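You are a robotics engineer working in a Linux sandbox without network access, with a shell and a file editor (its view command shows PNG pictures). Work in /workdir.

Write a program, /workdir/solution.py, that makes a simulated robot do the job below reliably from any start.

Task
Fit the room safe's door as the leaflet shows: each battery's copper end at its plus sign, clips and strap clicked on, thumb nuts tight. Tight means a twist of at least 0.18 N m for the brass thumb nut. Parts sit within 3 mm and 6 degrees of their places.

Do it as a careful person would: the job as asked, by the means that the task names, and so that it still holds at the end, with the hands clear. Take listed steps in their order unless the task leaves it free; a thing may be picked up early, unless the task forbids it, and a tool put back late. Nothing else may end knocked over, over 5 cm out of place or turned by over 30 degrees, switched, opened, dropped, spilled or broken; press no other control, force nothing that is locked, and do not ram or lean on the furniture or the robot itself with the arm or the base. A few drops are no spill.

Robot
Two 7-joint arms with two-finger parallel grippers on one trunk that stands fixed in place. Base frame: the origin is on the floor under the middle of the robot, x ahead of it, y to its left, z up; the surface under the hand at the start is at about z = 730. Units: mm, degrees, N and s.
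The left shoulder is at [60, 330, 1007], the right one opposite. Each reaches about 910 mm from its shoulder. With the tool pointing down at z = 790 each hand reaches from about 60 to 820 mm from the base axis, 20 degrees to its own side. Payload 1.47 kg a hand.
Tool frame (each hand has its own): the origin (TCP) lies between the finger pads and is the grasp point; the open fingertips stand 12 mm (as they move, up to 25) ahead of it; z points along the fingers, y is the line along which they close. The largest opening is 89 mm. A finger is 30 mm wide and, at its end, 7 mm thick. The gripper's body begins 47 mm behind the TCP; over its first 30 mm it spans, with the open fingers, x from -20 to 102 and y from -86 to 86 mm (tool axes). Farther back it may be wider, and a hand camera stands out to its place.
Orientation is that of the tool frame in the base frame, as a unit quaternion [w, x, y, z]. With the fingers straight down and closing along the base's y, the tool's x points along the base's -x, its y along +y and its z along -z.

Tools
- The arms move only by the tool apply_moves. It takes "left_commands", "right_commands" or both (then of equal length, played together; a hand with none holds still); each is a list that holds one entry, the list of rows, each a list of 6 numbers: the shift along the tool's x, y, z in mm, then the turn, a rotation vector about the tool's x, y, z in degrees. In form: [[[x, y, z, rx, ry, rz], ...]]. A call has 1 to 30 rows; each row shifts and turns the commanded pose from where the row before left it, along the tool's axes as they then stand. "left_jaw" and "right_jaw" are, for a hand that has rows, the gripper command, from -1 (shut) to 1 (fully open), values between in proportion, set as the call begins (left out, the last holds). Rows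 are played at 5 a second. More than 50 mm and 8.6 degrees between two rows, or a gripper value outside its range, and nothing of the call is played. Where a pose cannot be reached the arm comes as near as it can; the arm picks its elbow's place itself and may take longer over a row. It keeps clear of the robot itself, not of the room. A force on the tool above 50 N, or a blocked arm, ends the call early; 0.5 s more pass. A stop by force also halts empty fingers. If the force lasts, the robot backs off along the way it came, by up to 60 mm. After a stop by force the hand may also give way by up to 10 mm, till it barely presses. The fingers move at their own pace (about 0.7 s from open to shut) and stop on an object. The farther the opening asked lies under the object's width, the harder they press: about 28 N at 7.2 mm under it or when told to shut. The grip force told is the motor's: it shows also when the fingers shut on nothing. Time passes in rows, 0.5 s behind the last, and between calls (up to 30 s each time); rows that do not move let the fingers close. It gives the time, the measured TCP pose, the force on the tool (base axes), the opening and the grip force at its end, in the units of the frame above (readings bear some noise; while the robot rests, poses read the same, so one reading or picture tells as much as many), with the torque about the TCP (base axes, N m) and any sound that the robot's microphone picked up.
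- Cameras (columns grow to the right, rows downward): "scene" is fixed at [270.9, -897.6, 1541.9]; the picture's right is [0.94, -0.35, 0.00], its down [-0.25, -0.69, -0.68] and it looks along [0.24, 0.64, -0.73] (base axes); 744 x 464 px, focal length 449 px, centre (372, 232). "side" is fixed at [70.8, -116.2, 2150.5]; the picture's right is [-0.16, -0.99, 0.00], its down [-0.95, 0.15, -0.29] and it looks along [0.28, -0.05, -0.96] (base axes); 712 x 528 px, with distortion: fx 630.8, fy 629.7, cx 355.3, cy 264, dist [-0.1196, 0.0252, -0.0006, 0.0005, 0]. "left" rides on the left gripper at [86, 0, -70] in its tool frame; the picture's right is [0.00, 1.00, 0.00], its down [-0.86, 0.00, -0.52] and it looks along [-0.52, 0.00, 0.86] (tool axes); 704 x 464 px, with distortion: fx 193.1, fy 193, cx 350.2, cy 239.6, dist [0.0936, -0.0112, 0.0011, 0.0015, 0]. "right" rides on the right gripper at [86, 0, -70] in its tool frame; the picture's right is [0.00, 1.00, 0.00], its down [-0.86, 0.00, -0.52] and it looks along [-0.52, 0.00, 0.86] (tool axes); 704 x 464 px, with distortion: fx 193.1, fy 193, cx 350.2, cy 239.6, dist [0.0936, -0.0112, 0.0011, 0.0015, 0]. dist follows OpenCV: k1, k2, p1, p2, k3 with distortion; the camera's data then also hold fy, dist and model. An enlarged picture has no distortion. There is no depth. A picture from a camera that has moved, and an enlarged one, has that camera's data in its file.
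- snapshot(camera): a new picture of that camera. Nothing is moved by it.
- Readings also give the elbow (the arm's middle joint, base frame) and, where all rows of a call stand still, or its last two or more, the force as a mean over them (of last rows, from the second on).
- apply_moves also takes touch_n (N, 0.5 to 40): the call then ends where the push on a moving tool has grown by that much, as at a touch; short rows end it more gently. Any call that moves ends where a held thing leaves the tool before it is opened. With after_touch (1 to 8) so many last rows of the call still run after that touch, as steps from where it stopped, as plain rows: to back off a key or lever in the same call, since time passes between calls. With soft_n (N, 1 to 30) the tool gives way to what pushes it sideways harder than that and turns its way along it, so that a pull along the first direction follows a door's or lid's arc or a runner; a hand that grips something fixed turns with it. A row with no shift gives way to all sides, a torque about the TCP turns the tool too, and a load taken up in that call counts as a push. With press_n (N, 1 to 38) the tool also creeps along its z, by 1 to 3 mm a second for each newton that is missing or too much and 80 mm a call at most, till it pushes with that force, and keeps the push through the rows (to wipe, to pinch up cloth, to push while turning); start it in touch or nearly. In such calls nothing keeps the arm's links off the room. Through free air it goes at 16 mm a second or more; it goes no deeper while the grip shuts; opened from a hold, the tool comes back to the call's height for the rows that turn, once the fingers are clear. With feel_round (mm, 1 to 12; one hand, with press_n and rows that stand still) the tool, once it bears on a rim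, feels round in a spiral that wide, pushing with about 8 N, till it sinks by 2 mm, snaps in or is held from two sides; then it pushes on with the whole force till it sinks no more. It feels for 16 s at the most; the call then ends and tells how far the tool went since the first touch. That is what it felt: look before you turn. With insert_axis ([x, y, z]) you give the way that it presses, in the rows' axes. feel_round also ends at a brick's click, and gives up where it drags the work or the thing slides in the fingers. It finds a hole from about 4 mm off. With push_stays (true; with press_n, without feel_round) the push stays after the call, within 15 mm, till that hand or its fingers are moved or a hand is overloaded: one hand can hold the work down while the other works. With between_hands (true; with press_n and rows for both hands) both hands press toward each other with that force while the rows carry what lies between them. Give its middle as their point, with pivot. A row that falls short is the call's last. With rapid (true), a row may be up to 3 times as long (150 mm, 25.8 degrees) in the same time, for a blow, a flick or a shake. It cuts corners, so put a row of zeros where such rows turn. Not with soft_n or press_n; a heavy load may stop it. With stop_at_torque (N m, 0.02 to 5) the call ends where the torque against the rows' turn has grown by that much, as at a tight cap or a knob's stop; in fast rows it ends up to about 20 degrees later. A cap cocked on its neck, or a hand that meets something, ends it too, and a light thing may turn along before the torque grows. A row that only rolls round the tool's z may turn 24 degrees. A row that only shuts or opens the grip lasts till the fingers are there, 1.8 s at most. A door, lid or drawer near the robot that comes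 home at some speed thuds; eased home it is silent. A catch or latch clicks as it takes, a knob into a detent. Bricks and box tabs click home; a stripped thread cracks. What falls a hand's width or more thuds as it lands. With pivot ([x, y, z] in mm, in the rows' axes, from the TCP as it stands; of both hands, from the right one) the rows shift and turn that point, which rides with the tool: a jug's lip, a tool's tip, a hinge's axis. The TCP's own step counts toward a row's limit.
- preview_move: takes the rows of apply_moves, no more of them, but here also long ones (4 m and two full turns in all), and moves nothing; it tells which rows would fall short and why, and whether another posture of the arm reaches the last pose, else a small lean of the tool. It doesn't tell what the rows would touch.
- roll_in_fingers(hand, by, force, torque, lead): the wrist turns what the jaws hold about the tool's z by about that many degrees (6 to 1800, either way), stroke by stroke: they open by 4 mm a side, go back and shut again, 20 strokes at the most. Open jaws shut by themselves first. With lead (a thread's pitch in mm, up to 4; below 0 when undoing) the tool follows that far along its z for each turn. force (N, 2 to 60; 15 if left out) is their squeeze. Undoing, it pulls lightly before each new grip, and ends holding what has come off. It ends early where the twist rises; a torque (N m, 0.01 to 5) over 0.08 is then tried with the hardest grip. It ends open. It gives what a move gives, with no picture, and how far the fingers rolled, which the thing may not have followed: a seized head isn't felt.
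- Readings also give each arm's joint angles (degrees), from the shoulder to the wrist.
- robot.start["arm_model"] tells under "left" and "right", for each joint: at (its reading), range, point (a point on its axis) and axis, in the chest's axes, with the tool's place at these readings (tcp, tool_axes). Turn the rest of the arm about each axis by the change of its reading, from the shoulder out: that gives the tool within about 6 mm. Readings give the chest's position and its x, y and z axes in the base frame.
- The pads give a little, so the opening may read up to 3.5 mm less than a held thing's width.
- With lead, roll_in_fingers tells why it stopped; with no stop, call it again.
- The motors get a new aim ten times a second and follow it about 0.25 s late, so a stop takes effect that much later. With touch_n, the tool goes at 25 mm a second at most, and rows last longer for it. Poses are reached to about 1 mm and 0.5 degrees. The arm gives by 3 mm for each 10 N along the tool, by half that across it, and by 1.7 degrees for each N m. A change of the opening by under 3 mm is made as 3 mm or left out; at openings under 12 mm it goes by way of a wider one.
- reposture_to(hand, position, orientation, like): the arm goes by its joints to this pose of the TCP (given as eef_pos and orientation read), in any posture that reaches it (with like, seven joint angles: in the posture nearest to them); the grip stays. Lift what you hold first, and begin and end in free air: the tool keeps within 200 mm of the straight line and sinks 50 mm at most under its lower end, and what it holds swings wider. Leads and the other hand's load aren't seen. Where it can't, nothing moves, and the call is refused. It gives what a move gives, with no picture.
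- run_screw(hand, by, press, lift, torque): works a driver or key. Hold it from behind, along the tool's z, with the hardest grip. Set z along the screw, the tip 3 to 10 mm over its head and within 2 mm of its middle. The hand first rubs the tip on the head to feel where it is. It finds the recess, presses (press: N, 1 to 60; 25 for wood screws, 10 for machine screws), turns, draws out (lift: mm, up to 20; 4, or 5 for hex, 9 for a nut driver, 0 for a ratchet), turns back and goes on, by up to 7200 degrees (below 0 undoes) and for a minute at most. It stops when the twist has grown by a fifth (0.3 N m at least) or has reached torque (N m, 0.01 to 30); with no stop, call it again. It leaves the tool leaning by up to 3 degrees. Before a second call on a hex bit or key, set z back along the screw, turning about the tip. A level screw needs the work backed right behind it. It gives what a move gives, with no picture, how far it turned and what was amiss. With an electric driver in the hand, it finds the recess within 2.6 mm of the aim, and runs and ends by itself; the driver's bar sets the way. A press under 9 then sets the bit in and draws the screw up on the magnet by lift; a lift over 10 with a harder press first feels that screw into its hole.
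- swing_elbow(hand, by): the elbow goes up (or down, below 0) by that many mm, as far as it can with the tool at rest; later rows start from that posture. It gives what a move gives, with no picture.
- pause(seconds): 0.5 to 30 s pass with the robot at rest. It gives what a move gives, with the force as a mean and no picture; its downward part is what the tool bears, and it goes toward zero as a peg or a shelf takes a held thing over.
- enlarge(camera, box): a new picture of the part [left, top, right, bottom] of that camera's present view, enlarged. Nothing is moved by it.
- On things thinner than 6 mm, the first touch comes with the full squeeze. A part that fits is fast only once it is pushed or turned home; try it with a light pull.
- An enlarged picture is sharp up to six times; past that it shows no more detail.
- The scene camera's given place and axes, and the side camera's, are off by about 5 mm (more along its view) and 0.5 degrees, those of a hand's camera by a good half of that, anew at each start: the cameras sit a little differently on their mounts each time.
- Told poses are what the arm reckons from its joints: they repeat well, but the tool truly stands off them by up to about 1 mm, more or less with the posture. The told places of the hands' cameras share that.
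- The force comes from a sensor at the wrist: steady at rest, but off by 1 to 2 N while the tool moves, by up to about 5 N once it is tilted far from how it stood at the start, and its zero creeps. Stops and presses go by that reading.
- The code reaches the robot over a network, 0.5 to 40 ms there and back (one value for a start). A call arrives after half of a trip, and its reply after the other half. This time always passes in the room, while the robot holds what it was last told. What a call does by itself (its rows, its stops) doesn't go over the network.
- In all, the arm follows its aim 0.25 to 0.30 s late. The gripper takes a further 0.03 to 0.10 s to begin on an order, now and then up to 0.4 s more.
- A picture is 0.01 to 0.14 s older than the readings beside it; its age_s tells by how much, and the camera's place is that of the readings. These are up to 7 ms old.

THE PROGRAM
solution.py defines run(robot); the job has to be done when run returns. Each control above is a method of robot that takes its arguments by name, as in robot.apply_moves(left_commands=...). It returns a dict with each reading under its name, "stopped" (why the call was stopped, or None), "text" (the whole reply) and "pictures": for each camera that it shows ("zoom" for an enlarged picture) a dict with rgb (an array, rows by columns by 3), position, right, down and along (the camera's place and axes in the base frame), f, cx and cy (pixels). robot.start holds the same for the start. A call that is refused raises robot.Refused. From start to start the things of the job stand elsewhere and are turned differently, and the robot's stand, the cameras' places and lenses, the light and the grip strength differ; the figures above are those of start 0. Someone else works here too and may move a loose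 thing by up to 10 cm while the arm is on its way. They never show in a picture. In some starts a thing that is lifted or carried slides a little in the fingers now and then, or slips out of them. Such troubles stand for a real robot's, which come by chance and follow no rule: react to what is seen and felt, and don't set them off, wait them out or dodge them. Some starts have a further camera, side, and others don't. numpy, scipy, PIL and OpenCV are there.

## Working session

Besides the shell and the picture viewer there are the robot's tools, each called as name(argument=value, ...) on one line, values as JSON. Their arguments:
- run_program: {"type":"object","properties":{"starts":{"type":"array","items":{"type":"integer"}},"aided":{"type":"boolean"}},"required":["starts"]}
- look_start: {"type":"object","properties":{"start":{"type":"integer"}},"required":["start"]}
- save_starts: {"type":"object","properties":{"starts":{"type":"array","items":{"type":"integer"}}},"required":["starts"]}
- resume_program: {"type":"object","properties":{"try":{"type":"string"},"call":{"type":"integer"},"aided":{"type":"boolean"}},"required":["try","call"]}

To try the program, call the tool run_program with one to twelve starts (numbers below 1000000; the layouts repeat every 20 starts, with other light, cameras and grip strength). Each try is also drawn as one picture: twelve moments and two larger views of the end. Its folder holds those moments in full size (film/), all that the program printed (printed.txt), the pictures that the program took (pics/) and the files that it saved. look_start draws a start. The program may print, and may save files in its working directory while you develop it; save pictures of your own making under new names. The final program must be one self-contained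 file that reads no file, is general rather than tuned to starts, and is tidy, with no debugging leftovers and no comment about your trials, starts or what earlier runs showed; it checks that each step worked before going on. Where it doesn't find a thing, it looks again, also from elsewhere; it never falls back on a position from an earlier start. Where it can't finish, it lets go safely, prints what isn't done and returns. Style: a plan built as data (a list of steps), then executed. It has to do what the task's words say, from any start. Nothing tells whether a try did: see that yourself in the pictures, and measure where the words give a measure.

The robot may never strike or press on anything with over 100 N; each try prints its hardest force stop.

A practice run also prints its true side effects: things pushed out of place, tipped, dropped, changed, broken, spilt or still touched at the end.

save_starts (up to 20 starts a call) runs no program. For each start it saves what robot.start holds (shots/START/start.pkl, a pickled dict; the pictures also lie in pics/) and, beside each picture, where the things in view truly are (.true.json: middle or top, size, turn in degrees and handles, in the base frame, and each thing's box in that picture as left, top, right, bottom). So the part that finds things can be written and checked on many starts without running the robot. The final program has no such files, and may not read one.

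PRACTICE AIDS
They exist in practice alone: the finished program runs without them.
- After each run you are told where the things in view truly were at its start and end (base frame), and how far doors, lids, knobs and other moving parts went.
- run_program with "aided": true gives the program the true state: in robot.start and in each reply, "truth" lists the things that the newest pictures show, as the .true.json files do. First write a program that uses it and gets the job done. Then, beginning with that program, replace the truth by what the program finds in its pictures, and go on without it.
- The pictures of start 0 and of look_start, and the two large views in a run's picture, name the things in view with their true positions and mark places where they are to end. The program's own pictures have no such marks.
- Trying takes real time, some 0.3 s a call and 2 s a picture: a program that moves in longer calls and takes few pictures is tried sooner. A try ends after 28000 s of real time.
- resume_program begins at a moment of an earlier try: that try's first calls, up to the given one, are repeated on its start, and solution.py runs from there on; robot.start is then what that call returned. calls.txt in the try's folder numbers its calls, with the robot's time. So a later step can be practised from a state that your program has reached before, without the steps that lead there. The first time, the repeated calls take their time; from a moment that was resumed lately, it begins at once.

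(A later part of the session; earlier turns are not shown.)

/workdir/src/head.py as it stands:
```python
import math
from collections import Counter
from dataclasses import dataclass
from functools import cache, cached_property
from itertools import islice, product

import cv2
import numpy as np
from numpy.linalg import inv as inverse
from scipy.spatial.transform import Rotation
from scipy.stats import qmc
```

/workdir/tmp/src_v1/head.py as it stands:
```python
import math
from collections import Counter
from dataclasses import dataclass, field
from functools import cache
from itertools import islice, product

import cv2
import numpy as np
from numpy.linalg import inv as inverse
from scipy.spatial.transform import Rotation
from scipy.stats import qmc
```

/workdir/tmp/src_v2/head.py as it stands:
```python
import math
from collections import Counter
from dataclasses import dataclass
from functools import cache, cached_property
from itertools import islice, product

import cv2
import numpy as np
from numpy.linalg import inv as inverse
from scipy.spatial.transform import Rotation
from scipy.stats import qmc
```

```bash
cd /workdir; ls runs | tail -5; du -sh runs; df -h /workdir | tail -1; free -m; for s in 3 6; do echo == $s; grep -v '^$' runs/016_start$s/printed.txt | sed -E 's/ *\[p[0-9]+\]//g' | grep -E '^(DROP|FOUND|TRUE|GIVE|[a-z ]+[0-9]?: | ferry|  missed|  felt)' | cut -c1-170 | head -150; done
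```

```text
015_start7
016_start1
016_start2
016_start3
016_start6
2.5G	runs
/dev/vda        252G  4.0G   78G   5% /
               total        used        free      shared  buff/cache   available
Mem:            3984         278        3797          13          65        3706
Swap:              0           0           0
== 3
DROP locking bar at [475.39  10.11  -0.54]
first locking bar: practice drop
FOUND locking bar 0.59 [ 452.96 -740.65  745.72] tilt 0 door [476.17   9.2   15.47]
TRUE [([315.0, -515.0, 745.0], [108.0, 18.0, 31.0]), ([453.0, -740.0, 745.0], [108.0, 18.0, 31.0])]
DROP locking bar at [169.05 -79.81  60.17]
second locking bar: practice drop
FOUND locking bar 0.56 [ 363.11 -420.61  745.75] tilt 83 door [156.45 -80.63  15.81]
TRUE [([370.0, -421.0, 750.0], [108.0, 18.0, 31.0]), ([491.0, -379.0, 754.0], [108.0, 18.0, 31.0])]
second locking bar: there is no way to take the locking bar
FOUND locking bar 0.51 [ 363.12 -420.93  745.26] tilt 83 door [156.77 -80.62  15.32]
TRUE [([370.0, -421.0, 750.0], [108.0, 18.0, 31.0]), ([491.0, -379.0, 754.0], [108.0, 18.0, 31.0])]
second locking bar: there is no way to take the locking bar
FOUND locking bar 0.54 [ 362.93 -420.74  745.39] tilt 82 door [156.57 -80.81  15.45]
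TRUE [([370.0, -421.0, 750.0], [108.0, 18.0, 31.0]), ([491.0, -379.0, 754.0], [108.0, 18.0, 31.0])]
second locking bar: there is no way to take the locking bar
FOUND locking bar 0.6 [ 363.07 -420.78  745.1 ] tilt 82 door [156.61 -80.67  15.15]
TRUE [([370.0, -421.0, 750.0], [108.0, 18.0, 31.0]), ([491.0, -379.0, 754.0], [108.0, 18.0, 31.0])]
second locking bar: there is no way to take the locking bar
FOUND locking bar 0.55 [ 363.14 -420.93  745.61] tilt 83 door [156.77 -80.6   15.66]
TRUE [([370.0, -421.0, 750.0], [108.0, 18.0, 31.0]), ([491.0, -379.0, 754.0], [108.0, 18.0, 31.0])]
second locking bar: there is no way to take the locking bar
FOUND locking bar 0.51 [ 363.08 -420.69  745.65] tilt 82 door [156.53 -80.66  15.71]
TRUE [([370.0, -421.0, 750.0], [108.0, 18.0, 31.0]), ([491.0, -379.0, 754.0], [108.0, 18.0, 31.0])]
second locking bar: there is no way to take the locking bar
GIVE UP second locking bar
DROP clip at [180.5  -57.49  60.16]
second clip: practice drop
FOUND clip 0.45 [ 396.86 -515.7   738.43] tilt 0 door [251.86 -47.3    8.58]
TRUE [([491.0, -388.0, 755.0], [16.0, 34.0, 15.0]), ([396.0, -516.0, 737.0], [16.0, 34.0, 15.0])]
second clip: the clip doesn't sit in the fingers as it should
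FOUND clip 0.41 [ 396.61 -515.32  738.37] tilt 180 door [251.48 -47.56   8.52]
TRUE [([491.0, -388.0, 755.0], [16.0, 34.0, 15.0]), ([397.0, -515.0, 737.0], [16.0, 34.0, 15.0])]
 ferry right 33.6 160 14 320.2 [ 388.93 -525.35  740.68] 102.0
FOUND clip 0.31 [ 389.93 -528.45  737.39] tilt 180 door [264.62 -54.23   7.54]
TRUE [([491.0, -388.0, 755.0], [16.0, 34.0, 15.0]), ([388.0, -529.0, 738.0], [16.0, 34.0, 15.0])]
 ferry right 33.6 160 14 320.6 [ 388.93 -525.35  740.68] 102.0
second clip: the clip doesn't sit in the fingers as it should
FOUND clip 0.39 [ 389.52 -538.96  737.56] tilt 90 door [275.13 -54.64   7.71]
TRUE [([491.0, -388.0, 755.0], [16.0, 34.0, 15.0]), ([388.0, -529.0, 738.0], [16.0, 34.0, 15.0])]
 ferry right 33.6 70 14 95.8 [ 387.8  -571.75  731.59] 11.999999999999988
FOUND clip 0.75 [ 386.03 -565.53  738.22] tilt 0 door [301.7  -58.12   8.37]
TRUE [([491.0, -388.0, 755.0], [16.0, 34.0, 15.0]), ([385.0, -564.0, 737.0], [16.0, 34.0, 15.0])]
second clip: the clip doesn't sit in the fingers as it should
FOUND clip 0.75 [ 384.95 -565.16  737.83] tilt 0 door [301.33 -59.2    7.99]
TRUE []
second clip: the clip doesn't sit in the fingers as it should
FOUND clip 0.73 [ 384.7  -565.52  738.25] tilt 0 door [301.69 -59.45   8.41]
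TRUE [([491.0, -388.0, 755.0], [16.0, 34.0, 15.0]), ([384.0, -565.0, 737.0], [16.0, 34.0, 15.0])]
second clip: the clip doesn't sit in the fingers as it should
FOUND clip 0.76 [ 384.79 -565.55  737.81] tilt 0 door [301.72 -59.36   7.97]
TRUE [([491.0, -388.0, 755.0], [16.0, 34.0, 15.0]), ([384.0, -565.0, 737.0], [16.0, 34.0, 15.0])]
second clip: the clip doesn't sit in the fingers as it should
GIVE UP second clip
DROP yoke at [87.8   0.14 60.18]
yoke: practice drop
FOUND yoke 0.66 [ 442.39 -350.57  761.06] tilt 9 door [86.72 -1.83 31.22]
TRUE [([442.0, -351.0, 760.0], [22.0, 120.0, 17.0])]
DROP key barrel at [-78.46  54.85  59.9 ]
key barrel: practice drop
TRUE [([499.0, -188.0, 750.0], [22.0, 22.0, 26.0])]
key barrel: no key barrel is to be found
TRUE [([499.0, -188.0, 750.0], [22.0, 22.0, 26.0])]
key barrel: no key barrel is to be found
GIVE UP key barrel
DROP motor at [-13.19  16.44  59.9 ]
motor: practice drop
FOUND motor 0.33 [ 444.79 -247.34  747.85] tilt 90 door [-17.2    1.94  17.75]
TRUE [([444.0, -248.0, 747.0], [78.0, 24.0, 20.0])]
motor: there is no way to take the motor
FOUND motor 0.33 [ 444.81 -247.22  747.8 ] tilt 90 door [-17.32   1.96  17.7 ]
TRUE [([444.0, -248.0, 747.0], [78.0, 24.0, 20.0])]
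motor: there is no way to take the motor
FOUND motor 0.31 [ 444.8  -246.96  747.88] tilt 90 door [-17.58   1.95  17.78]
TRUE [([444.0, -248.0, 747.0], [78.0, 24.0, 20.0])]
motor: there is no way to take the motor
FOUND motor 0.32 [ 444.72 -247.11  747.74] tilt 90 door [-17.43   1.87  17.64]
TRUE [([444.0, -248.0, 747.0], [78.0, 24.0, 20.0])]
motor: there is no way to take the motor
FOUND motor 0.31 [ 444.82 -247.05  747.82] tilt 90 door [-17.49   1.97  17.72]
TRUE [([444.0, -248.0, 747.0], [78.0, 24.0, 20.0])]
motor: there is no way to take the motor
FOUND motor 0.33 [ 444.88 -247.06  748.05] tilt 90 door [-17.48   2.03  17.95]
TRUE [([444.0, -248.0, 747.0], [78.0, 24.0, 20.0])]
motor: there is no way to take the motor
GIVE UP motor
DROP small gear at [ 7.31 -0.33 59.9 ]
small gear: practice drop
TRUE [([439.0, -271.0, 745.0], [24.0, 22.0, 17.0])]
small gear: no small gear is to be found
TRUE [([439.0, -271.0, 745.0], [24.0, 22.0, 17.0])]
small gear: no small gear is to be found
GIVE UP small gear
DROP large gear at [-47.46 -62.88  59.93]
large gear: practice drop
TRUE [([385.0, -225.0, 751.0], [46.0, 43.0, 17.0])]
large gear: no large gear is to be found
FOUND large gear 0.38 [ 642.17 -107.69  753.77] tilt 90 door [-156.36  199.67   23.67]
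TRUE [([385.0, -225.0, 751.0], [46.0, 43.0, 17.0])]
large gear: the large gear isn't where it was
FOUND large gear 0.35 [ 641.98 -109.71  753.7 ] tilt 90 door [-154.34  199.47   23.6 ]
TRUE [([385.0, -225.0, 751.0], [46.0, 43.0, 17.0])]
large gear: the large gear isn't where it was
GIVE UP large gear
DROP circuit board at [-68.18 -50.13  59.91]
circuit board: practice drop
FOUND circuit board 0.73 [ 392.97 -191.64  762.92] tilt 19 door [-73.03 -49.75  32.82]
TRUE [([394.0, -190.0, 762.0], [58.0, 44.0, 18.0])]
  missed [ 2.81 -0.08 -8.63] [ 0.31  0.27 -0.12] time: 2163.3 | left_eef_pos: [392.6, -235.3, 794.5] | left_orientation: [-0.004, 0.711, -0.703, -0.007] | left_contact_fo
  missed [ 2.83 -1.19 -8.14] [0.15 0.43 0.12] time: 2164.4 | left_eef_pos: [393.7, -235.3, 794.0] | left_orientation: [-0.002, 0.71, -0.705, -0.007] | left_contact_force:
circuit board: the left arm didn't get there (out of reach)
  missed [-5.    2.24 17.41] [-0.4  -0.73  0.24] time: 2167.6 | left_eef_pos: [391.3, -230.1, 807.5] | left_orientation: [-0.004, 0.708, -0.706, -0.014] | left_contact_fo
  missed [ 1.64 -0.64 -6.19] [ 0.47  0.55 -0.21] time: 2187.4 | left_eef_pos: [392.8, -233.3, 792.9] | left_orientation: [-0.003, -0.705, 0.709, -0.006] | left_contact_fo
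  missed [ 2.24 -0.45 -5.58] [0.46 0.23 0.27] time: 2188.3 | left_eef_pos: [392.6, -233.9, 792.3] | left_orientation: [-0.001, -0.702, 0.712, -0.004] | left_contact_force
circuit board: the left arm didn't get there (out of reach)
  missed [-3.57  1.1  11.41] [-0.9  -0.89 -0.  ] time: 2191.5 | left_eef_pos: [391.6, -230.4, 814.4] | left_orientation: [-0.001, -0.702, 0.712, 0.007] | left_contact_for
  missed [ 1.94 -0.32 -6.22] [ 0.52  0.39 -0.27] time: 2211.1 | left_eef_pos: [392.5, -234.1, 793.6] | left_orientation: [-0.001, 0.708, -0.707, 0.006] | left_contact_for
  missed [ 2.24 -0.12 -4.82] [0.04 0.07 0.3 ] time: 2212.3 | left_eef_pos: [392.3, -234.4, 792.2] | left_orientation: [0.0, -0.704, 0.71, -0.001] | left_contact_force: [-
circuit board: the left arm didn't get there (out of reach)
  missed [-4.11  0.15 11.25] [-0.73 -0.89 -0.08] time: 2215.4 | left_eef_pos: [392.2, -230.3, 814.9] | left_orientation: [0.001, -0.705, 0.71, 0.009] | left_contact_force
  missed [ 2.34 -0.36 -5.97] [ 0.38  0.48 -0.24] time: 2234.1 | left_eef_pos: [392.7, -233.7, 793.3] | left_orientation: [0.001, 0.709, -0.705, 0.005] | left_contact_forc
  missed [ 2.23  0.04 -4.57] [0.71 0.48 0.41] time: 2235.1 | left_eef_pos: [392.3, -233.6, 791.9] | left_orientation: [0.001, -0.705, 0.709, -0.007] | left_contact_force:
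circuit board: the left arm didn't get there (out of reach)
  missed [-4.89  0.55 10.63] [-1.14 -1.13 -0.16] time: 2238.4 | left_eef_pos: [391.9, -228.8, 815.8] | left_orientation: [0.001, -0.706, 0.708, 0.007] | left_contact_forc
  missed [ 1.81 -1.05 -6.14] [ 0.62  0.28 -0.1 ] time: 2257.7 | left_eef_pos: [393.6, -234.4, 792.6] | left_orientation: [-0.002, 0.707, -0.707, 0.005] | left_contact_for
  missed [ 2.31 -0.85 -5.84] [ 0.62  0.45 -0.18] time: 2258.9 | left_eef_pos: [393.4, -234.9, 792.3] | left_orientation: [-0.001, 0.708, -0.707, 0.006] | left_contact_for
circuit board: the left arm didn't get there (out of reach)
  missed [-3.99  1.82 12.71] [-1.22 -0.73  0.24] time: 2261.9 | left_eef_pos: [391.7, -231.0, 813.1] | left_orientation: [-0.002, -0.706, 0.708, 0.006] | left_contact_for
  missed [ 1.68 -1.27 -5.87] [0.54 0.46 0.22] time: 2281.1 | left_eef_pos: [393.7, -233.9, 792.6] | left_orientation: [0.002, -0.706, 0.708, -0.006] | left_contact_force:
  missed [ 2.28 -0.87 -5.48] [0.05 0.3  0.06] time: 2282.0 | left_eef_pos: [393.3, -234.5, 792.2] | left_orientation: [0.0, -0.707, 0.707, -0.002] | left_contact_force: [
circuit board: the left arm didn't get there (out of reach)
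GIVE UP circuit board
  missed [-3.93  1.73 11.99] [-0.89 -0.73 -0.  ] time: 2285.2 | left_eef_pos: [391.6, -230.6, 813.7] | left_orientation: [0.001, 0.707, -0.707, -0.008] | left_contact_for
DROP battery at [-220.48   48.53   60.75]
battery 2: practice drop
FOUND battery 0.78 [592.11 -76.94 736.88] tilt 0 door [-189.87  149.88    7.56]
TRUE [([476.0, 9.0, 743.0], [50.0, 14.0, 14.0]), ([492.0, -44.0, 737.0], [50.0, 14.0, 14.0]), ([592.0, -78.0, 737.0], [50.0, 14.0, 14.0]), ([476.0, -155.0, 744.0], [50.0,
DROP battery at [-142.71   -2.1    59.96]
battery 3: practice drop
FOUND battery 0.78 [ 439.26 -126.15  755.75] tilt 0 door [-137.93   -3.92   25.64]
TRUE [([439.0, -126.0, 754.0], [50.0, 14.0, 14.0]), ([492.0, -44.0, 737.0], [50.0, 14.0, 14.0]), ([454.0, -155.0, 744.0], [50.0, 14.0, 14.0]), ([476.0, -155.0, 744.0], [5
DROP battery at [-117.84  -26.87   60.06]
battery 4: practice drop
FOUND battery 0.73 [ 409.59 -152.16  750.33] tilt 11 door [-111.89  -33.56   20.39]
TRUE [([432.0, -154.0, 744.0], [50.0, 14.0, 14.0]), ([409.0, -153.0, 749.0], [50.0, 14.0, 14.0]), ([454.0, -155.0, 744.0], [50.0, 14.0, 14.0]), ([476.0, -155.0, 744.0], [
 ferry left 14 0 5 48.8 [408.86 -52.81 730.  ] 0.0
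  felt [2.62 3.45 0.37] [-1.7, 1.4, 0.5] ['time: 2617.5', 'the left tool went since the first touch: [3.5, 3.1, 0.1]', 'stopped in row 3 (left hand): it sank and bears ag
DROP thumb nut at [117.6   77.78  59.97]
first thumb nut: practice drop
FOUND thumb nut 0.55 [ 523.29 -373.88  743.81] tilt 3 door [111.79  78.99  13.77]
TRUE []
== 6
 ferry left 18 0 14 27.2 [ 255.04 -219.98  730.  ] 0.0
DROP clip at [139.34  40.25  60.96]
first clip: practice drop
FOUND clip 0.78 [ 434.28 -303.36  754.76] tilt 13 door [138.41  41.    25.71]
TRUE [([435.0, -303.0, 755.0], [16.0, 34.0, 15.0]), ([353.0, -604.0, 737.0], [16.0, 34.0, 15.0])]
DROP yoke at [198.63 -62.29  61.25]
yoke: practice drop
FOUND yoke 0.86 [ 326.29 -367.18  739.38] tilt 0 door [202.08 -66.64  10.51]
TRUE [([327.0, -368.0, 738.0], [22.0, 120.0, 17.0])]
key barrel: the key barrel has slid in the fingers
FOUND key barrel 0.8 [ 464.99 -112.97  750.16] tilt 4 door [-51.81  72.93  20.6 ]
TRUE [([465.0, -113.0, 748.0], [22.0, 22.0, 26.0])]
DROP motor at [-43.46  27.56  60.49]
motor: practice drop
FOUND motor 0.56 [ 424.16 -124.14  754.66] tilt 12 door [-40.88  31.05  25.14]
TRUE [([424.0, -124.0, 753.0], [78.0, 24.0, 20.0])]
DROP small gear at [-47.24 -36.93  60.48]
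small gear: practice drop
TRUE [([354.0, -125.0, 743.0], [24.0, 22.0, 17.0])]
small gear: no small gear is to be found
TRUE [([354.0, -125.0, 743.0], [24.0, 22.0, 17.0])]
small gear: no small gear is to be found
GIVE UP small gear
circuit board: the right arm didn't get there (stopped in row 13 (right hand): the held thing left the tool; the commanded pose is now the measured one)
FOUND circuit board 0.47 [324.42 -73.55 745.54] tilt 1 door [-91.24 -67.21  15.94]
TRUE [([325.0, -74.0, 744.0], [58.0, 44.0, 18.0])]
  felt [ 0.1  -2.07 11.14] [2.1, -0.5, 6.7] ['time: 915.6', 'the right tool went since the first touch: [-0.9, -2.7, -0.1]']
  felt [ 3.99  0.31 11.18] [-0.4, 1.3, 7.0] ['time: 939.1', 'the right tool went since the first touch: [3.2, 0.3, 0.0]']
  felt [ 1.39 -2.42 11.06] [2.2, 0.6, 7.0] ['time: 962.5', 'the right tool went since the first touch: [-0.1, -3.2, -0.1]']
circuit board: the circuit board doesn't go in
  felt [ 4.04 -0.2  10.98] [-0.1, 1.7, 6.1] ['time: 1062.7', 'the right tool went since the first touch: [3.0, 0.0, 0.0]']
  felt [ 4.2   0.78 10.98] [-0.5, 1.3, 8.4] ['time: 1086.2', 'the right tool went since the first touch: [3.4, 0.1, 0.0]']
  felt [ 1.07 -2.22 10.83] [1.7, -0.2, 6.8] ['time: 1109.7', 'the right tool went since the first touch: [0.6, -2.7, 0.0]']
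circuit board: the circuit board doesn't go in
  felt [ 4.96  0.13 10.74] [-1.0, 1.6, 7.5] ['time: 1156.6', 'the right tool went since the first touch: [3.3, -0.3, 0.0]']
  felt [ 0.59 -3.18 10.62] [1.1, -1.8, 9.0] ['time: 1180.1', 'the right tool went since the first touch: [0.1, -2.9, -0.1]']
  felt [ 0.58 -2.02 10.66] [2.4, -0.1, 6.7] ['time: 1203.6', 'the right tool went since the first touch: [0.2, -2.6, -0.1]']
circuit board: the circuit board doesn't go in
  missed [1.58 3.71 3.55] [-0.49  0.48 -1.3 ] time: 1208.3 | left_eef_pos: [359.4, 479.8, 1086.8] | left_orientation: [0.0, 0.976, 0.216, 0.001] | left_contact_force: [-0
  felt [ 3.92  0.57 10.74] [-0.6, 1.8, 7.3] ['time: 1251.7', 'the right tool went since the first touch: [3.2, -0.3, 0.0]']
  felt [ 0.26 -3.54 10.89] [1.6, 0.1, 5.6] ['time: 1275.0', 'the right tool went since the first touch: [-0.2, -3.3, -0.1]']
  felt [ 4.23  0.08 10.73] [0.4, 1.6, 5.6] ['time: 1298.5', 'the right tool went since the first touch: [3.1, 0.0, 0.0]']
circuit board: the circuit board doesn't go in
  felt [ 4.27  0.58 10.64] [0.2, 2.0, 6.3] ['time: 1345.8', 'the right tool went since the first touch: [3.2, -0.2, 0.0]']
  felt [ 3.73 -0.89 10.64] [0.5, 1.5, 6.1] ['time: 1369.4', 'the right tool went since the first touch: [2.9, -0.6, 0.0]']
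  felt [ 0.19 -1.73 10.88] [1.9, 0.2, 7.3] ['time: 1392.9', 'the right tool went since the first touch: [0.0, -2.7, -0.1]']
circuit board: the circuit board doesn't go in
  felt [ 4.19  0.29 10.63] [0.4, 1.5, 5.9] ['time: 1440.2', 'the right tool went since the first touch: [3.0, -0.4, 0.0]']
  felt [ 4.11  1.24 10.56] [-0.9, 1.2, 6.2] ['time: 1463.3', 'the right tool went since the first touch: [3.5, 0.9, 0.0]']
  felt [ 0.09 -2.74 10.69] [1.9, -1.2, 6.8] ['time: 1486.8', 'the right tool went since the first touch: [-0.2, -3.0, 0.0]']
circuit board: the circuit board doesn't go in
GIVE UP circuit board
DROP battery at [-131.84   36.82   60.53]
battery 2: practice drop
FOUND battery 0.81 [397.22 -39.09 751.14] tilt 13 door [-126.31    5.34   21.67]
TRUE [([427.0, -54.0, 744.0], [50.0, 14.0, 14.0]), ([499.0, 51.0, 737.0], [50.0, 14.0, 14.0]), ([399.0, -39.0, 752.0], [50.0, 14.0, 14.0]), ([543.0, -1.0, 737.0], [50.0, 
DROP battery at [-156.52  130.49   59.97]
battery 3: apply_moves was refused (row 1 steps farther than a row can; nothing moved)
FOUND battery 0.81 [538.75  -1.98 737.56] tilt 0 door [-162.13  146.49    7.85]
TRUE [([427.0, -54.0, 744.0], [50.0, 14.0, 14.0]), ([499.0, 51.0, 737.0], [50.0, 14.0, 14.0]), ([404.0, -54.0, 744.0], [50.0, 14.0, 14.0]), ([540.0, -3.0, 737.0], [50.0, 
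DROP strap at [-141.34   -1.02   60.39]
battery strap: practice drop
FOUND strap 0.8 [392.03 -33.19 750.15] tilt 9 door [-132.08    0.29   20.54]
TRUE []
```

```bash
cd /workdir && ls && wc -l src/* && cat build.py
```

```text
build.py
dev.py
dimfit.py
doorfit.py
hv.py
lib0.py
lib1.py
mont.py
partfit.py
pics
redoor.py
refit.py
rep.py
runs
shots
solution.py
src
start0
t.py
t2.py
t3.py
t4.py
t5.py
t6.py
t7.py
t8.py
t8b.py
t9.py
tmp
truth.py
x_collect.py
x_dev.py
x_drop.py
x_survey.py
x_tmp.py
  166 src/a_geometry.py
  181 src/b_shapes.py
  249 src/c_models.py
  367 src/d_vision.py
  180 src/e_arm.py
  121 src/f_bench.py
  258 src/g_holds.py
  182 src/h_look.py
   12 src/head.py
  303 src/i_work.py
 2019 total
import glob,sys
final='--final' in sys.argv
s=open('/workdir/src/head.py').read()+''.join(open(f).read() for f in sorted(glob.glob('/workdir/src/[a-z]_*.py')))
if final: s=''.join(l for l in s.splitlines(True) if not l.rstrip().endswith('#dev'))
for f in sys.argv[1:]:
    if f!='--final': s+='\n\n'+open(f).read()
open('/workdir/solution.py','w').write(s)
```

```bash
cd /workdir && cat src/head.py src/a_geometry.py src/b_shapes.py
```

```text
import math
from collections import Counter
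from dataclasses import dataclass
from functools import cache, cached_property
from itertools import islice, product

import cv2
import numpy as np
from numpy.linalg import inv as inverse
from scipy.spatial.transform import Rotation
from scipy.stats import qmc

# ---------------------------------------------------------------- geometry
# Poses are 4x4 matrices in the base frame. Lengths are mm, angles degrees.

TABLE = 730.0
UP = np.array([0.0, 0.0, 1.0])


def turn(vector):
    """Rotation matrix of a rotation vector."""
    return cv2.Rodrigues(np.radians(np.asarray(vector, float)))[0]


def turn_of(matrix):
    """Rotation vector of a rotation matrix."""
    return Rotation.from_matrix(matrix[:3, :3]).as_rotvec(degrees=True)


def pose(position=(0, 0, 0), rotation=(0, 0, 0)):
    result = np.eye(4)
    result[:3, :3] = turn(rotation)
    result[:3, 3] = position
    return result


def flat(x, y, z, yaw=0.0):
    return pose((x, y, z), (0, 0, yaw))


def carry(frame, points):
    return np.asarray(points, float) @ frame[:3, :3].T + frame[:3, 3]


def shifted(frame, offset):
    result = frame.copy()
    result[:3, 3] += offset
    return result


def raised(frame, height):
    return shifted(frame, UP * height)


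def unit(vectors):
    return vectors / np.maximum(np.linalg.norm(vectors, axis=-1, keepdims=True), 1e-9)


def wrap(angle, period=360.0):
    return (angle + period / 2) % period - period / 2


def heading(vector):
    return math.degrees(math.atan2(vector[1], vector[0]))


def bearing(angle):
    return np.array([math.cos(math.radians(angle)), math.sin(math.radians(angle)), 0.0])


def apart(first, second):
    """Level distance between two poses."""
    return float(np.linalg.norm(first[:2, 3] - second[:2, 3]))


def slant(vectors):
    """The angle between directions and straight up."""
    return np.degrees(np.arccos(np.clip(vectors[..., 2], -1, 1)))


def righting(vector):
    """The shortest turn that brings a direction straight up."""
    return unit(np.cross(vector, UP)) * slant(vector)


def turned_about(point, rotation, frame):
    return pose(point, rotation) @ shifted(frame, -point)


FINGERS_DOWN = pose(rotation=(180, 0, 0))


def hand_pose(position, yaw, lean=(0, 0, 0)):
    """Fingers down with the camera side toward yaw, then leant by a level rotation vector."""
    return pose(position, lean) @ flat(0, 0, 0, yaw) @ FINGERS_DOWN


def lean_toward(direction, angle):
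    """The lean that swings the fingertips toward a compass direction."""
    return bearing(direction - 90) * angle


def yaw_and_lean(tool):
    """The inverse of hand_pose."""
    lean = -righting(-tool[:3, 2])
    return heading(turn(-lean) @ tool[:3, 0]), lean


class Chain:
    """An arm's kinematics, from the model that the robot gives."""

    LEAST_BEND = 42

    def __init__(self, model, chest):
        self.zero = np.array(model["at"])
        self.limits = np.array(model["range"]) + (7.0, -7.0)
        self.limits[3] = self.LEAST_BEND, self.limits[3, 1] + 8  # Swung aside, the elbow folds less.
        self.points = carry(chest, model["point"])
        self.axes = unit(np.array(model["axis"]) @ chest[:3, :3].T)
        self.tool = pose(model["tcp"])
        self.tool[:3, :3] = Rotation.from_matrix(np.array(model["tool_axes"]).T).as_matrix()
        self.tool = chest @ self.tool
        self.shoulder = self.points[0]
        self.sense = np.sign(self.axes[0, 2])
        tool, points, _ = self.forward(np.array([0, 0, 0, self.LEAST_BEND, 0, 0, 0]))
        wrist = carry(inverse(tool), points[5])
        self.hand, self.crank = -wrist[2], math.hypot(*wrist[:2])
        self.span = np.linalg.norm(points[5] - self.shoulder)

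    def forward(self, joints):
        """The tool's pose, and each joint's point and axis."""
        rotation, offset = np.eye(3), np.zeros(3)
        points, axes = np.empty((7, 3)), np.empty((7, 3))
        for i, angle in enumerate(joints - self.zero):
            points[i], axes[i] = rotation @ self.points[i] + offset, rotation @ self.axes[i]
            step = turn(axes[i] * angle)
            rotation, offset = step @ rotation, step @ (offset - points[i]) + points[i]
        frame = np.eye(4)
        frame[:3, :3], frame[:3, 3] = rotation, offset
        return frame @ self.tool, points, axes

    def azimuth(self, tools):
        out = tools[..., :3, 3] - self.shoulder
        return np.degrees(np.arctan2(out[..., 1], out[..., 0]))

    def wrist_turn(self, tools):
        """How far the camera side is turned from pointing away from the shoulder."""
        side, ahead = tools[..., :3, 0], tools[..., :3, 2]
        level = side[..., :2] + ahead[..., :2] * side[..., 2:] / np.maximum(1 - ahead[..., 2:], 1e-6)
        return wrap(np.degrees(np.arctan2(level[..., 1], level[..., 0])) - self.azimuth(tools))

    def slack(self, tools):
        """About how much farther the arm could stretch."""
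        ahead = tools[..., :3, 2]
        out = tools[..., :3, 3] - ahead * self.hand - self.shoulder
        crank = unit(out - ahead * (out * ahead).sum(-1, keepdims=True)) * self.crank
        return self.span - np.linalg.norm(out - crank, axis=-1)

    def solve(self, tool):
        """Elbow-up joint angles that reach a pose with room to spare, or None."""
        if self.slack(tool) < 0:
            return None
        joints = np.array([self.sense * self.azimuth(tool), 15.0, 0.0, 100.0, 0.0, 65.0, 0.0])
        frame, _, axes = self.forward(joints)
        joints[6] = wrap(yaw_and_lean(tool)[0] - yaw_and_lean(frame)[0]) * np.sign(axes[6, 2])
        free = [0, 1, 3, 4, 5, 6]
        for _ in range(25):
            frame, points, axes = self.forward(joints)
            error = np.r_[tool[:3, 3] - frame[:3, 3],
                          np.radians(turn_of(tool[:3, :3] @ frame[:3, :3].T)) * 200]
            if np.abs(error).max() < 0.5:
                joints[6] = wrap(joints[6])
                inside = (joints > self.limits[:, 0]) & (joints < self.limits[:, 1])
                return joints if inside.all() else None
            jacobian = np.c_[np.cross(axes, frame[:3, 3] - points), axes * 200][free].T
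            step = np.linalg.solve(jacobian.T @ jacobian + 25 * np.eye(6), jacobian.T @ error)
            joints[free] += np.degrees(step) * min(1.0, 0.5 / np.abs(step).max())
        return None


# ---------------------------------------------------------------- shapes

def rectangle(centre, size):
    return np.array(centre) + np.array([(-1, -1), (1, -1), (1, 1), (-1, 1)]) * np.array(size) / 2


class Shape:
    """A rigid thing as a union of convex solids, with sample points along its edges.

    An edge sample holds: the core point of the rounded edge, its tangent, the normals of the
    two faces that meet there, the rounding radius and a weight.
    """

    def __init__(self, step):
        self.step = step
        self.solids = []
        self.edges = np.zeros((0, 14))
        self.paints = []
        self.hull = np.zeros((0, 3))

    def _edge(self, points, tangent, first, second, radius, weight=1.0):
        columns = [np.broadcast_to(c, points.shape) for c in (points, tangent, first, second)]
        rest = np.broadcast_to([radius, weight], (len(points), 2))
        self.edges = np.vstack([self.edges, np.hstack(columns + [rest])])

    def _along(self, start, end):
        count = max(1, round(np.linalg.norm(end - start) / self.step))
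        return start + np.outer((np.arange(count) + 0.5) / count, end - start)

    def _round(self, radius, least=12):
        count = max(least, round(2 * math.pi * radius / self.step))
        angles = np.arange(count) * 2 * math.pi / count
        return np.c_[np.cos(angles), np.sin(angles), 0 * angles]

    def _solid(self, corners, low, high, frame):
        """Add a convex prism; returns the outward normals of its sides."""
        normals = unit(np.cross(np.roll(corners, -1, 0) - corners, UP))
        faces = np.vstack([normals, UP, -UP]) @ frame[:3, :3].T
        offsets = np.r_[(normals * corners).sum(1), high, -low] + faces @ frame[:3, 3]
        self.solids.append(np.c_[faces, offsets])
        gap = max(self.step, 4)
        levels = np.linspace(low, high, 2 + int((high - low) / gap))
        rim = np.vstack([np.linspace(a, b, 2 + int(np.linalg.norm(b - a) / gap))[1:]
                         for a, b in zip(corners, np.roll(corners, -1, 0))])
        self.hull = np.vstack([self.hull] + [carry(frame, rim + UP * z) for z in levels])
        return normals

    def prism(self, corners, low, high, bevel=0.0, frame=np.eye(4), weight=1.0, foot=True):
        """An upright convex prism; its corners run counter-clockwise."""
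        corners = np.c_[np.array(corners, float), np.zeros(len(corners))]
        normals = self._solid(corners, low, high, frame)
        before = np.roll(normals, 1, 0)
        core = corners - bevel * (normals + before) / (1 + (normals * before).sum(1))[:, None]
        bottom, top = UP * (low + bevel), UP * (high - bevel)
        rotation = frame[:3, :3]
        for here, there, normal, last in zip(core, np.roll(core, -1, 0), normals, before):
            runs = [(here + top, there + top, UP), (here + bottom, here + top, last)]
            if foot:
                runs.append((here + bottom, there + bottom, -UP))
            for start, end, other in runs if weight else ():
                if np.linalg.norm(end - start) > 0.6 * self.step:
                    self._edge(carry(frame, self._along(start, end)), rotation @ unit(end - start),
                               rotation @ normal, rotation @ other, bevel, weight)
        return self

    def box(self, centre, size, low, high, **style):
        return self.prism(rectangle(centre, size), low, high, **style)

    def rod(self, centre, radius, low, high, bevel=0.0, frame=np.eye(4), weight=1.0, foot=True):
        """An upright cylinder."""
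        centre, rotation = np.array([*centre, 0.0]), frame[:3, :3]
        facets = np.array([bearing(angle) for angle in range(0, 360, 30)])
        self._solid(centre + facets * radius, low, high, frame)
        if not weight:
            return self
        out = self._round(radius)
        for level, face in [(high - bevel, UP), (low + bevel, -UP)][:1 + foot]:
            self._edge(carry(frame, centre + out * (radius - bevel) + UP * level),
                       np.cross(UP, out) @ rotation.T, out @ rotation.T, rotation @ face,
                       bevel, weight)
        axis = carry(frame, self._along(centre + UP * (low + bevel), centre + UP * (high - bevel)))
        for sense in (1, -1):
            self._edge(axis, sense * rotation[:, 2], 0, 0, radius, weight)
        return self

    def circle(self, centre, radius, level, weight=1.0):
        """A hole's rim or a painted circle on a top face."""
        out = self._round(radius, 20)
        self._edge(np.array([*centre, level]) + out * radius, np.cross(UP, out), UP, UP, 0, weight)
        return self

    def line(self, start, end, normal=UP, weight=1.0):
        start, end = np.array(start, float), np.array(end, float)
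        self._edge(self._along(start, end), unit(end - start), normal, normal, 0, weight)
        return self

    def outline(self, corners, level, weight=1.0, frame=np.eye(4)):
        """A closed line on a top face."""
        corners = carry(frame, np.c_[np.array(corners, float), np.full(len(corners), level)])
        for start, end in zip(corners, np.roll(corners, -1, 0)):
            self.line(start, end, frame[:3, 2], weight)
        return self

    def band(self, radius, level, frame):
        """A painted line round a cylinder."""
        out = self._round(radius)
        normal = out @ frame[:3, :3].T
        self._edge(carry(frame, out * radius + UP * level), np.cross(UP, out) @ frame[:3, :3].T,
                   normal, normal, 0)
        return self

    def paint(self, name, xs, ys, level):
        """Spots that show a known colour."""
        self.paints.append((name, np.array([(x, y, level) for x in xs for y in ys], float)))
        return self

    def contour(self, eye):
        """The edge samples that face an eye, all in the shape's frame: point, tangent, weight."""
        core, tangent, first, second = (self.edges[:, i:i + 3] for i in (0, 3, 6, 9))
        view = unit(eye - core)
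        sees = np.c_[(first * view).sum(1), (second * view).sum(1)]
        middle, side = first + second, unit(np.cross(tangent, view))
        curved = ~middle.any(1)
        crease = sees.min(1) > 0.05
        side[(side * middle).sum(1) < 0] *= -1
        points = core + np.where(crease[:, None], unit(middle), side) * self.edges[:, 12:13]
        weight = self.edges[:, 13] * np.where(crease, np.clip(1.3 - self.edges[:, 12], 0, 1), 1)
        keep = (curved | (sees.max(1) > 0.15)) & (weight > 0)
        return points[keep], tangent[keep], weight[keep]

    def top_view(self, rest, count):
        """So many of the level edge samples that show from above in a resting pose."""
        eye = carry(inverse(rest), UP * 1e5)
        points, tangent, weight = self.contour(eye)
        keep = ~self.hides(points + unit(eye) * 1.5, eye, -0.1)
        keep &= np.abs(tangent @ rest[2, :3]) < 0.9
        total = np.cumsum(weight * keep)
        chosen = np.searchsorted(total, (np.arange(count) + 0.5) / count * total[-1])
        return carry(rest, points[chosen]), tangent[chosen] @ rest[:3, :3].T

    def hides(self, points, eye, margin):
        """Which points lie in or behind the solids, grown by margin; all in the shape's frame."""
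        hidden = np.zeros(len(points), bool)
        for planes in self.solids:
            outside = points @ planes[:, :3].T - planes[:, 3] - margin
            at_eye = planes[:, :3] @ eye - planes[:, 3] - margin
            with np.errstate(divide="ignore", invalid="ignore"):
                crossing = outside / (outside - at_eye)
            enter = np.where(outside > 0, crossing, 0).max(1)
            leave = np.where(at_eye > 0, crossing, 1).min(1)
            hidden |= (enter < leave) & ~((outside > 0) & (at_eye > 0)).any(1)
        return hidden

    @cached_property
    def corners(self):
        """The corners of the box round it, the lowest first and the highest last."""
        return np.array(list(product(*zip(self.hull.min(0), self.hull.max(0)))))

    def contains(self, points, gap):
        """Whether any of some points, in the shape's frame, lies within about gap of it."""
        points = points[((points > self.corners[0] - gap) & (points < self.corners[-1] + gap)).all(1)]
        return len(points) > 0 and any((points @ planes[:, :3].T - planes[:, 3]).max(1).min() < gap
                                       for planes in self.solids)


def collides(shape, frame, obstacles, gap):
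    """Whether a shape at a pose comes within gap of any of a list of (shape, frame)."""
    for other, there in obstacles:
        between = inverse(there) @ frame
        box = carry(between, shape.corners)
        if (box.min(0) < other.corners[-1] + gap).all() and (box.max(0) > other.corners[0] - gap).all():
            if (other.contains(carry(between, shape.hull), gap)
                    or shape.contains(carry(inverse(between), other.hull), gap)):
                return True
    return False


def lowest(shape, frame):
    return float((shape.hull @ frame[2, :3]).min() + frame[2, 3])
```

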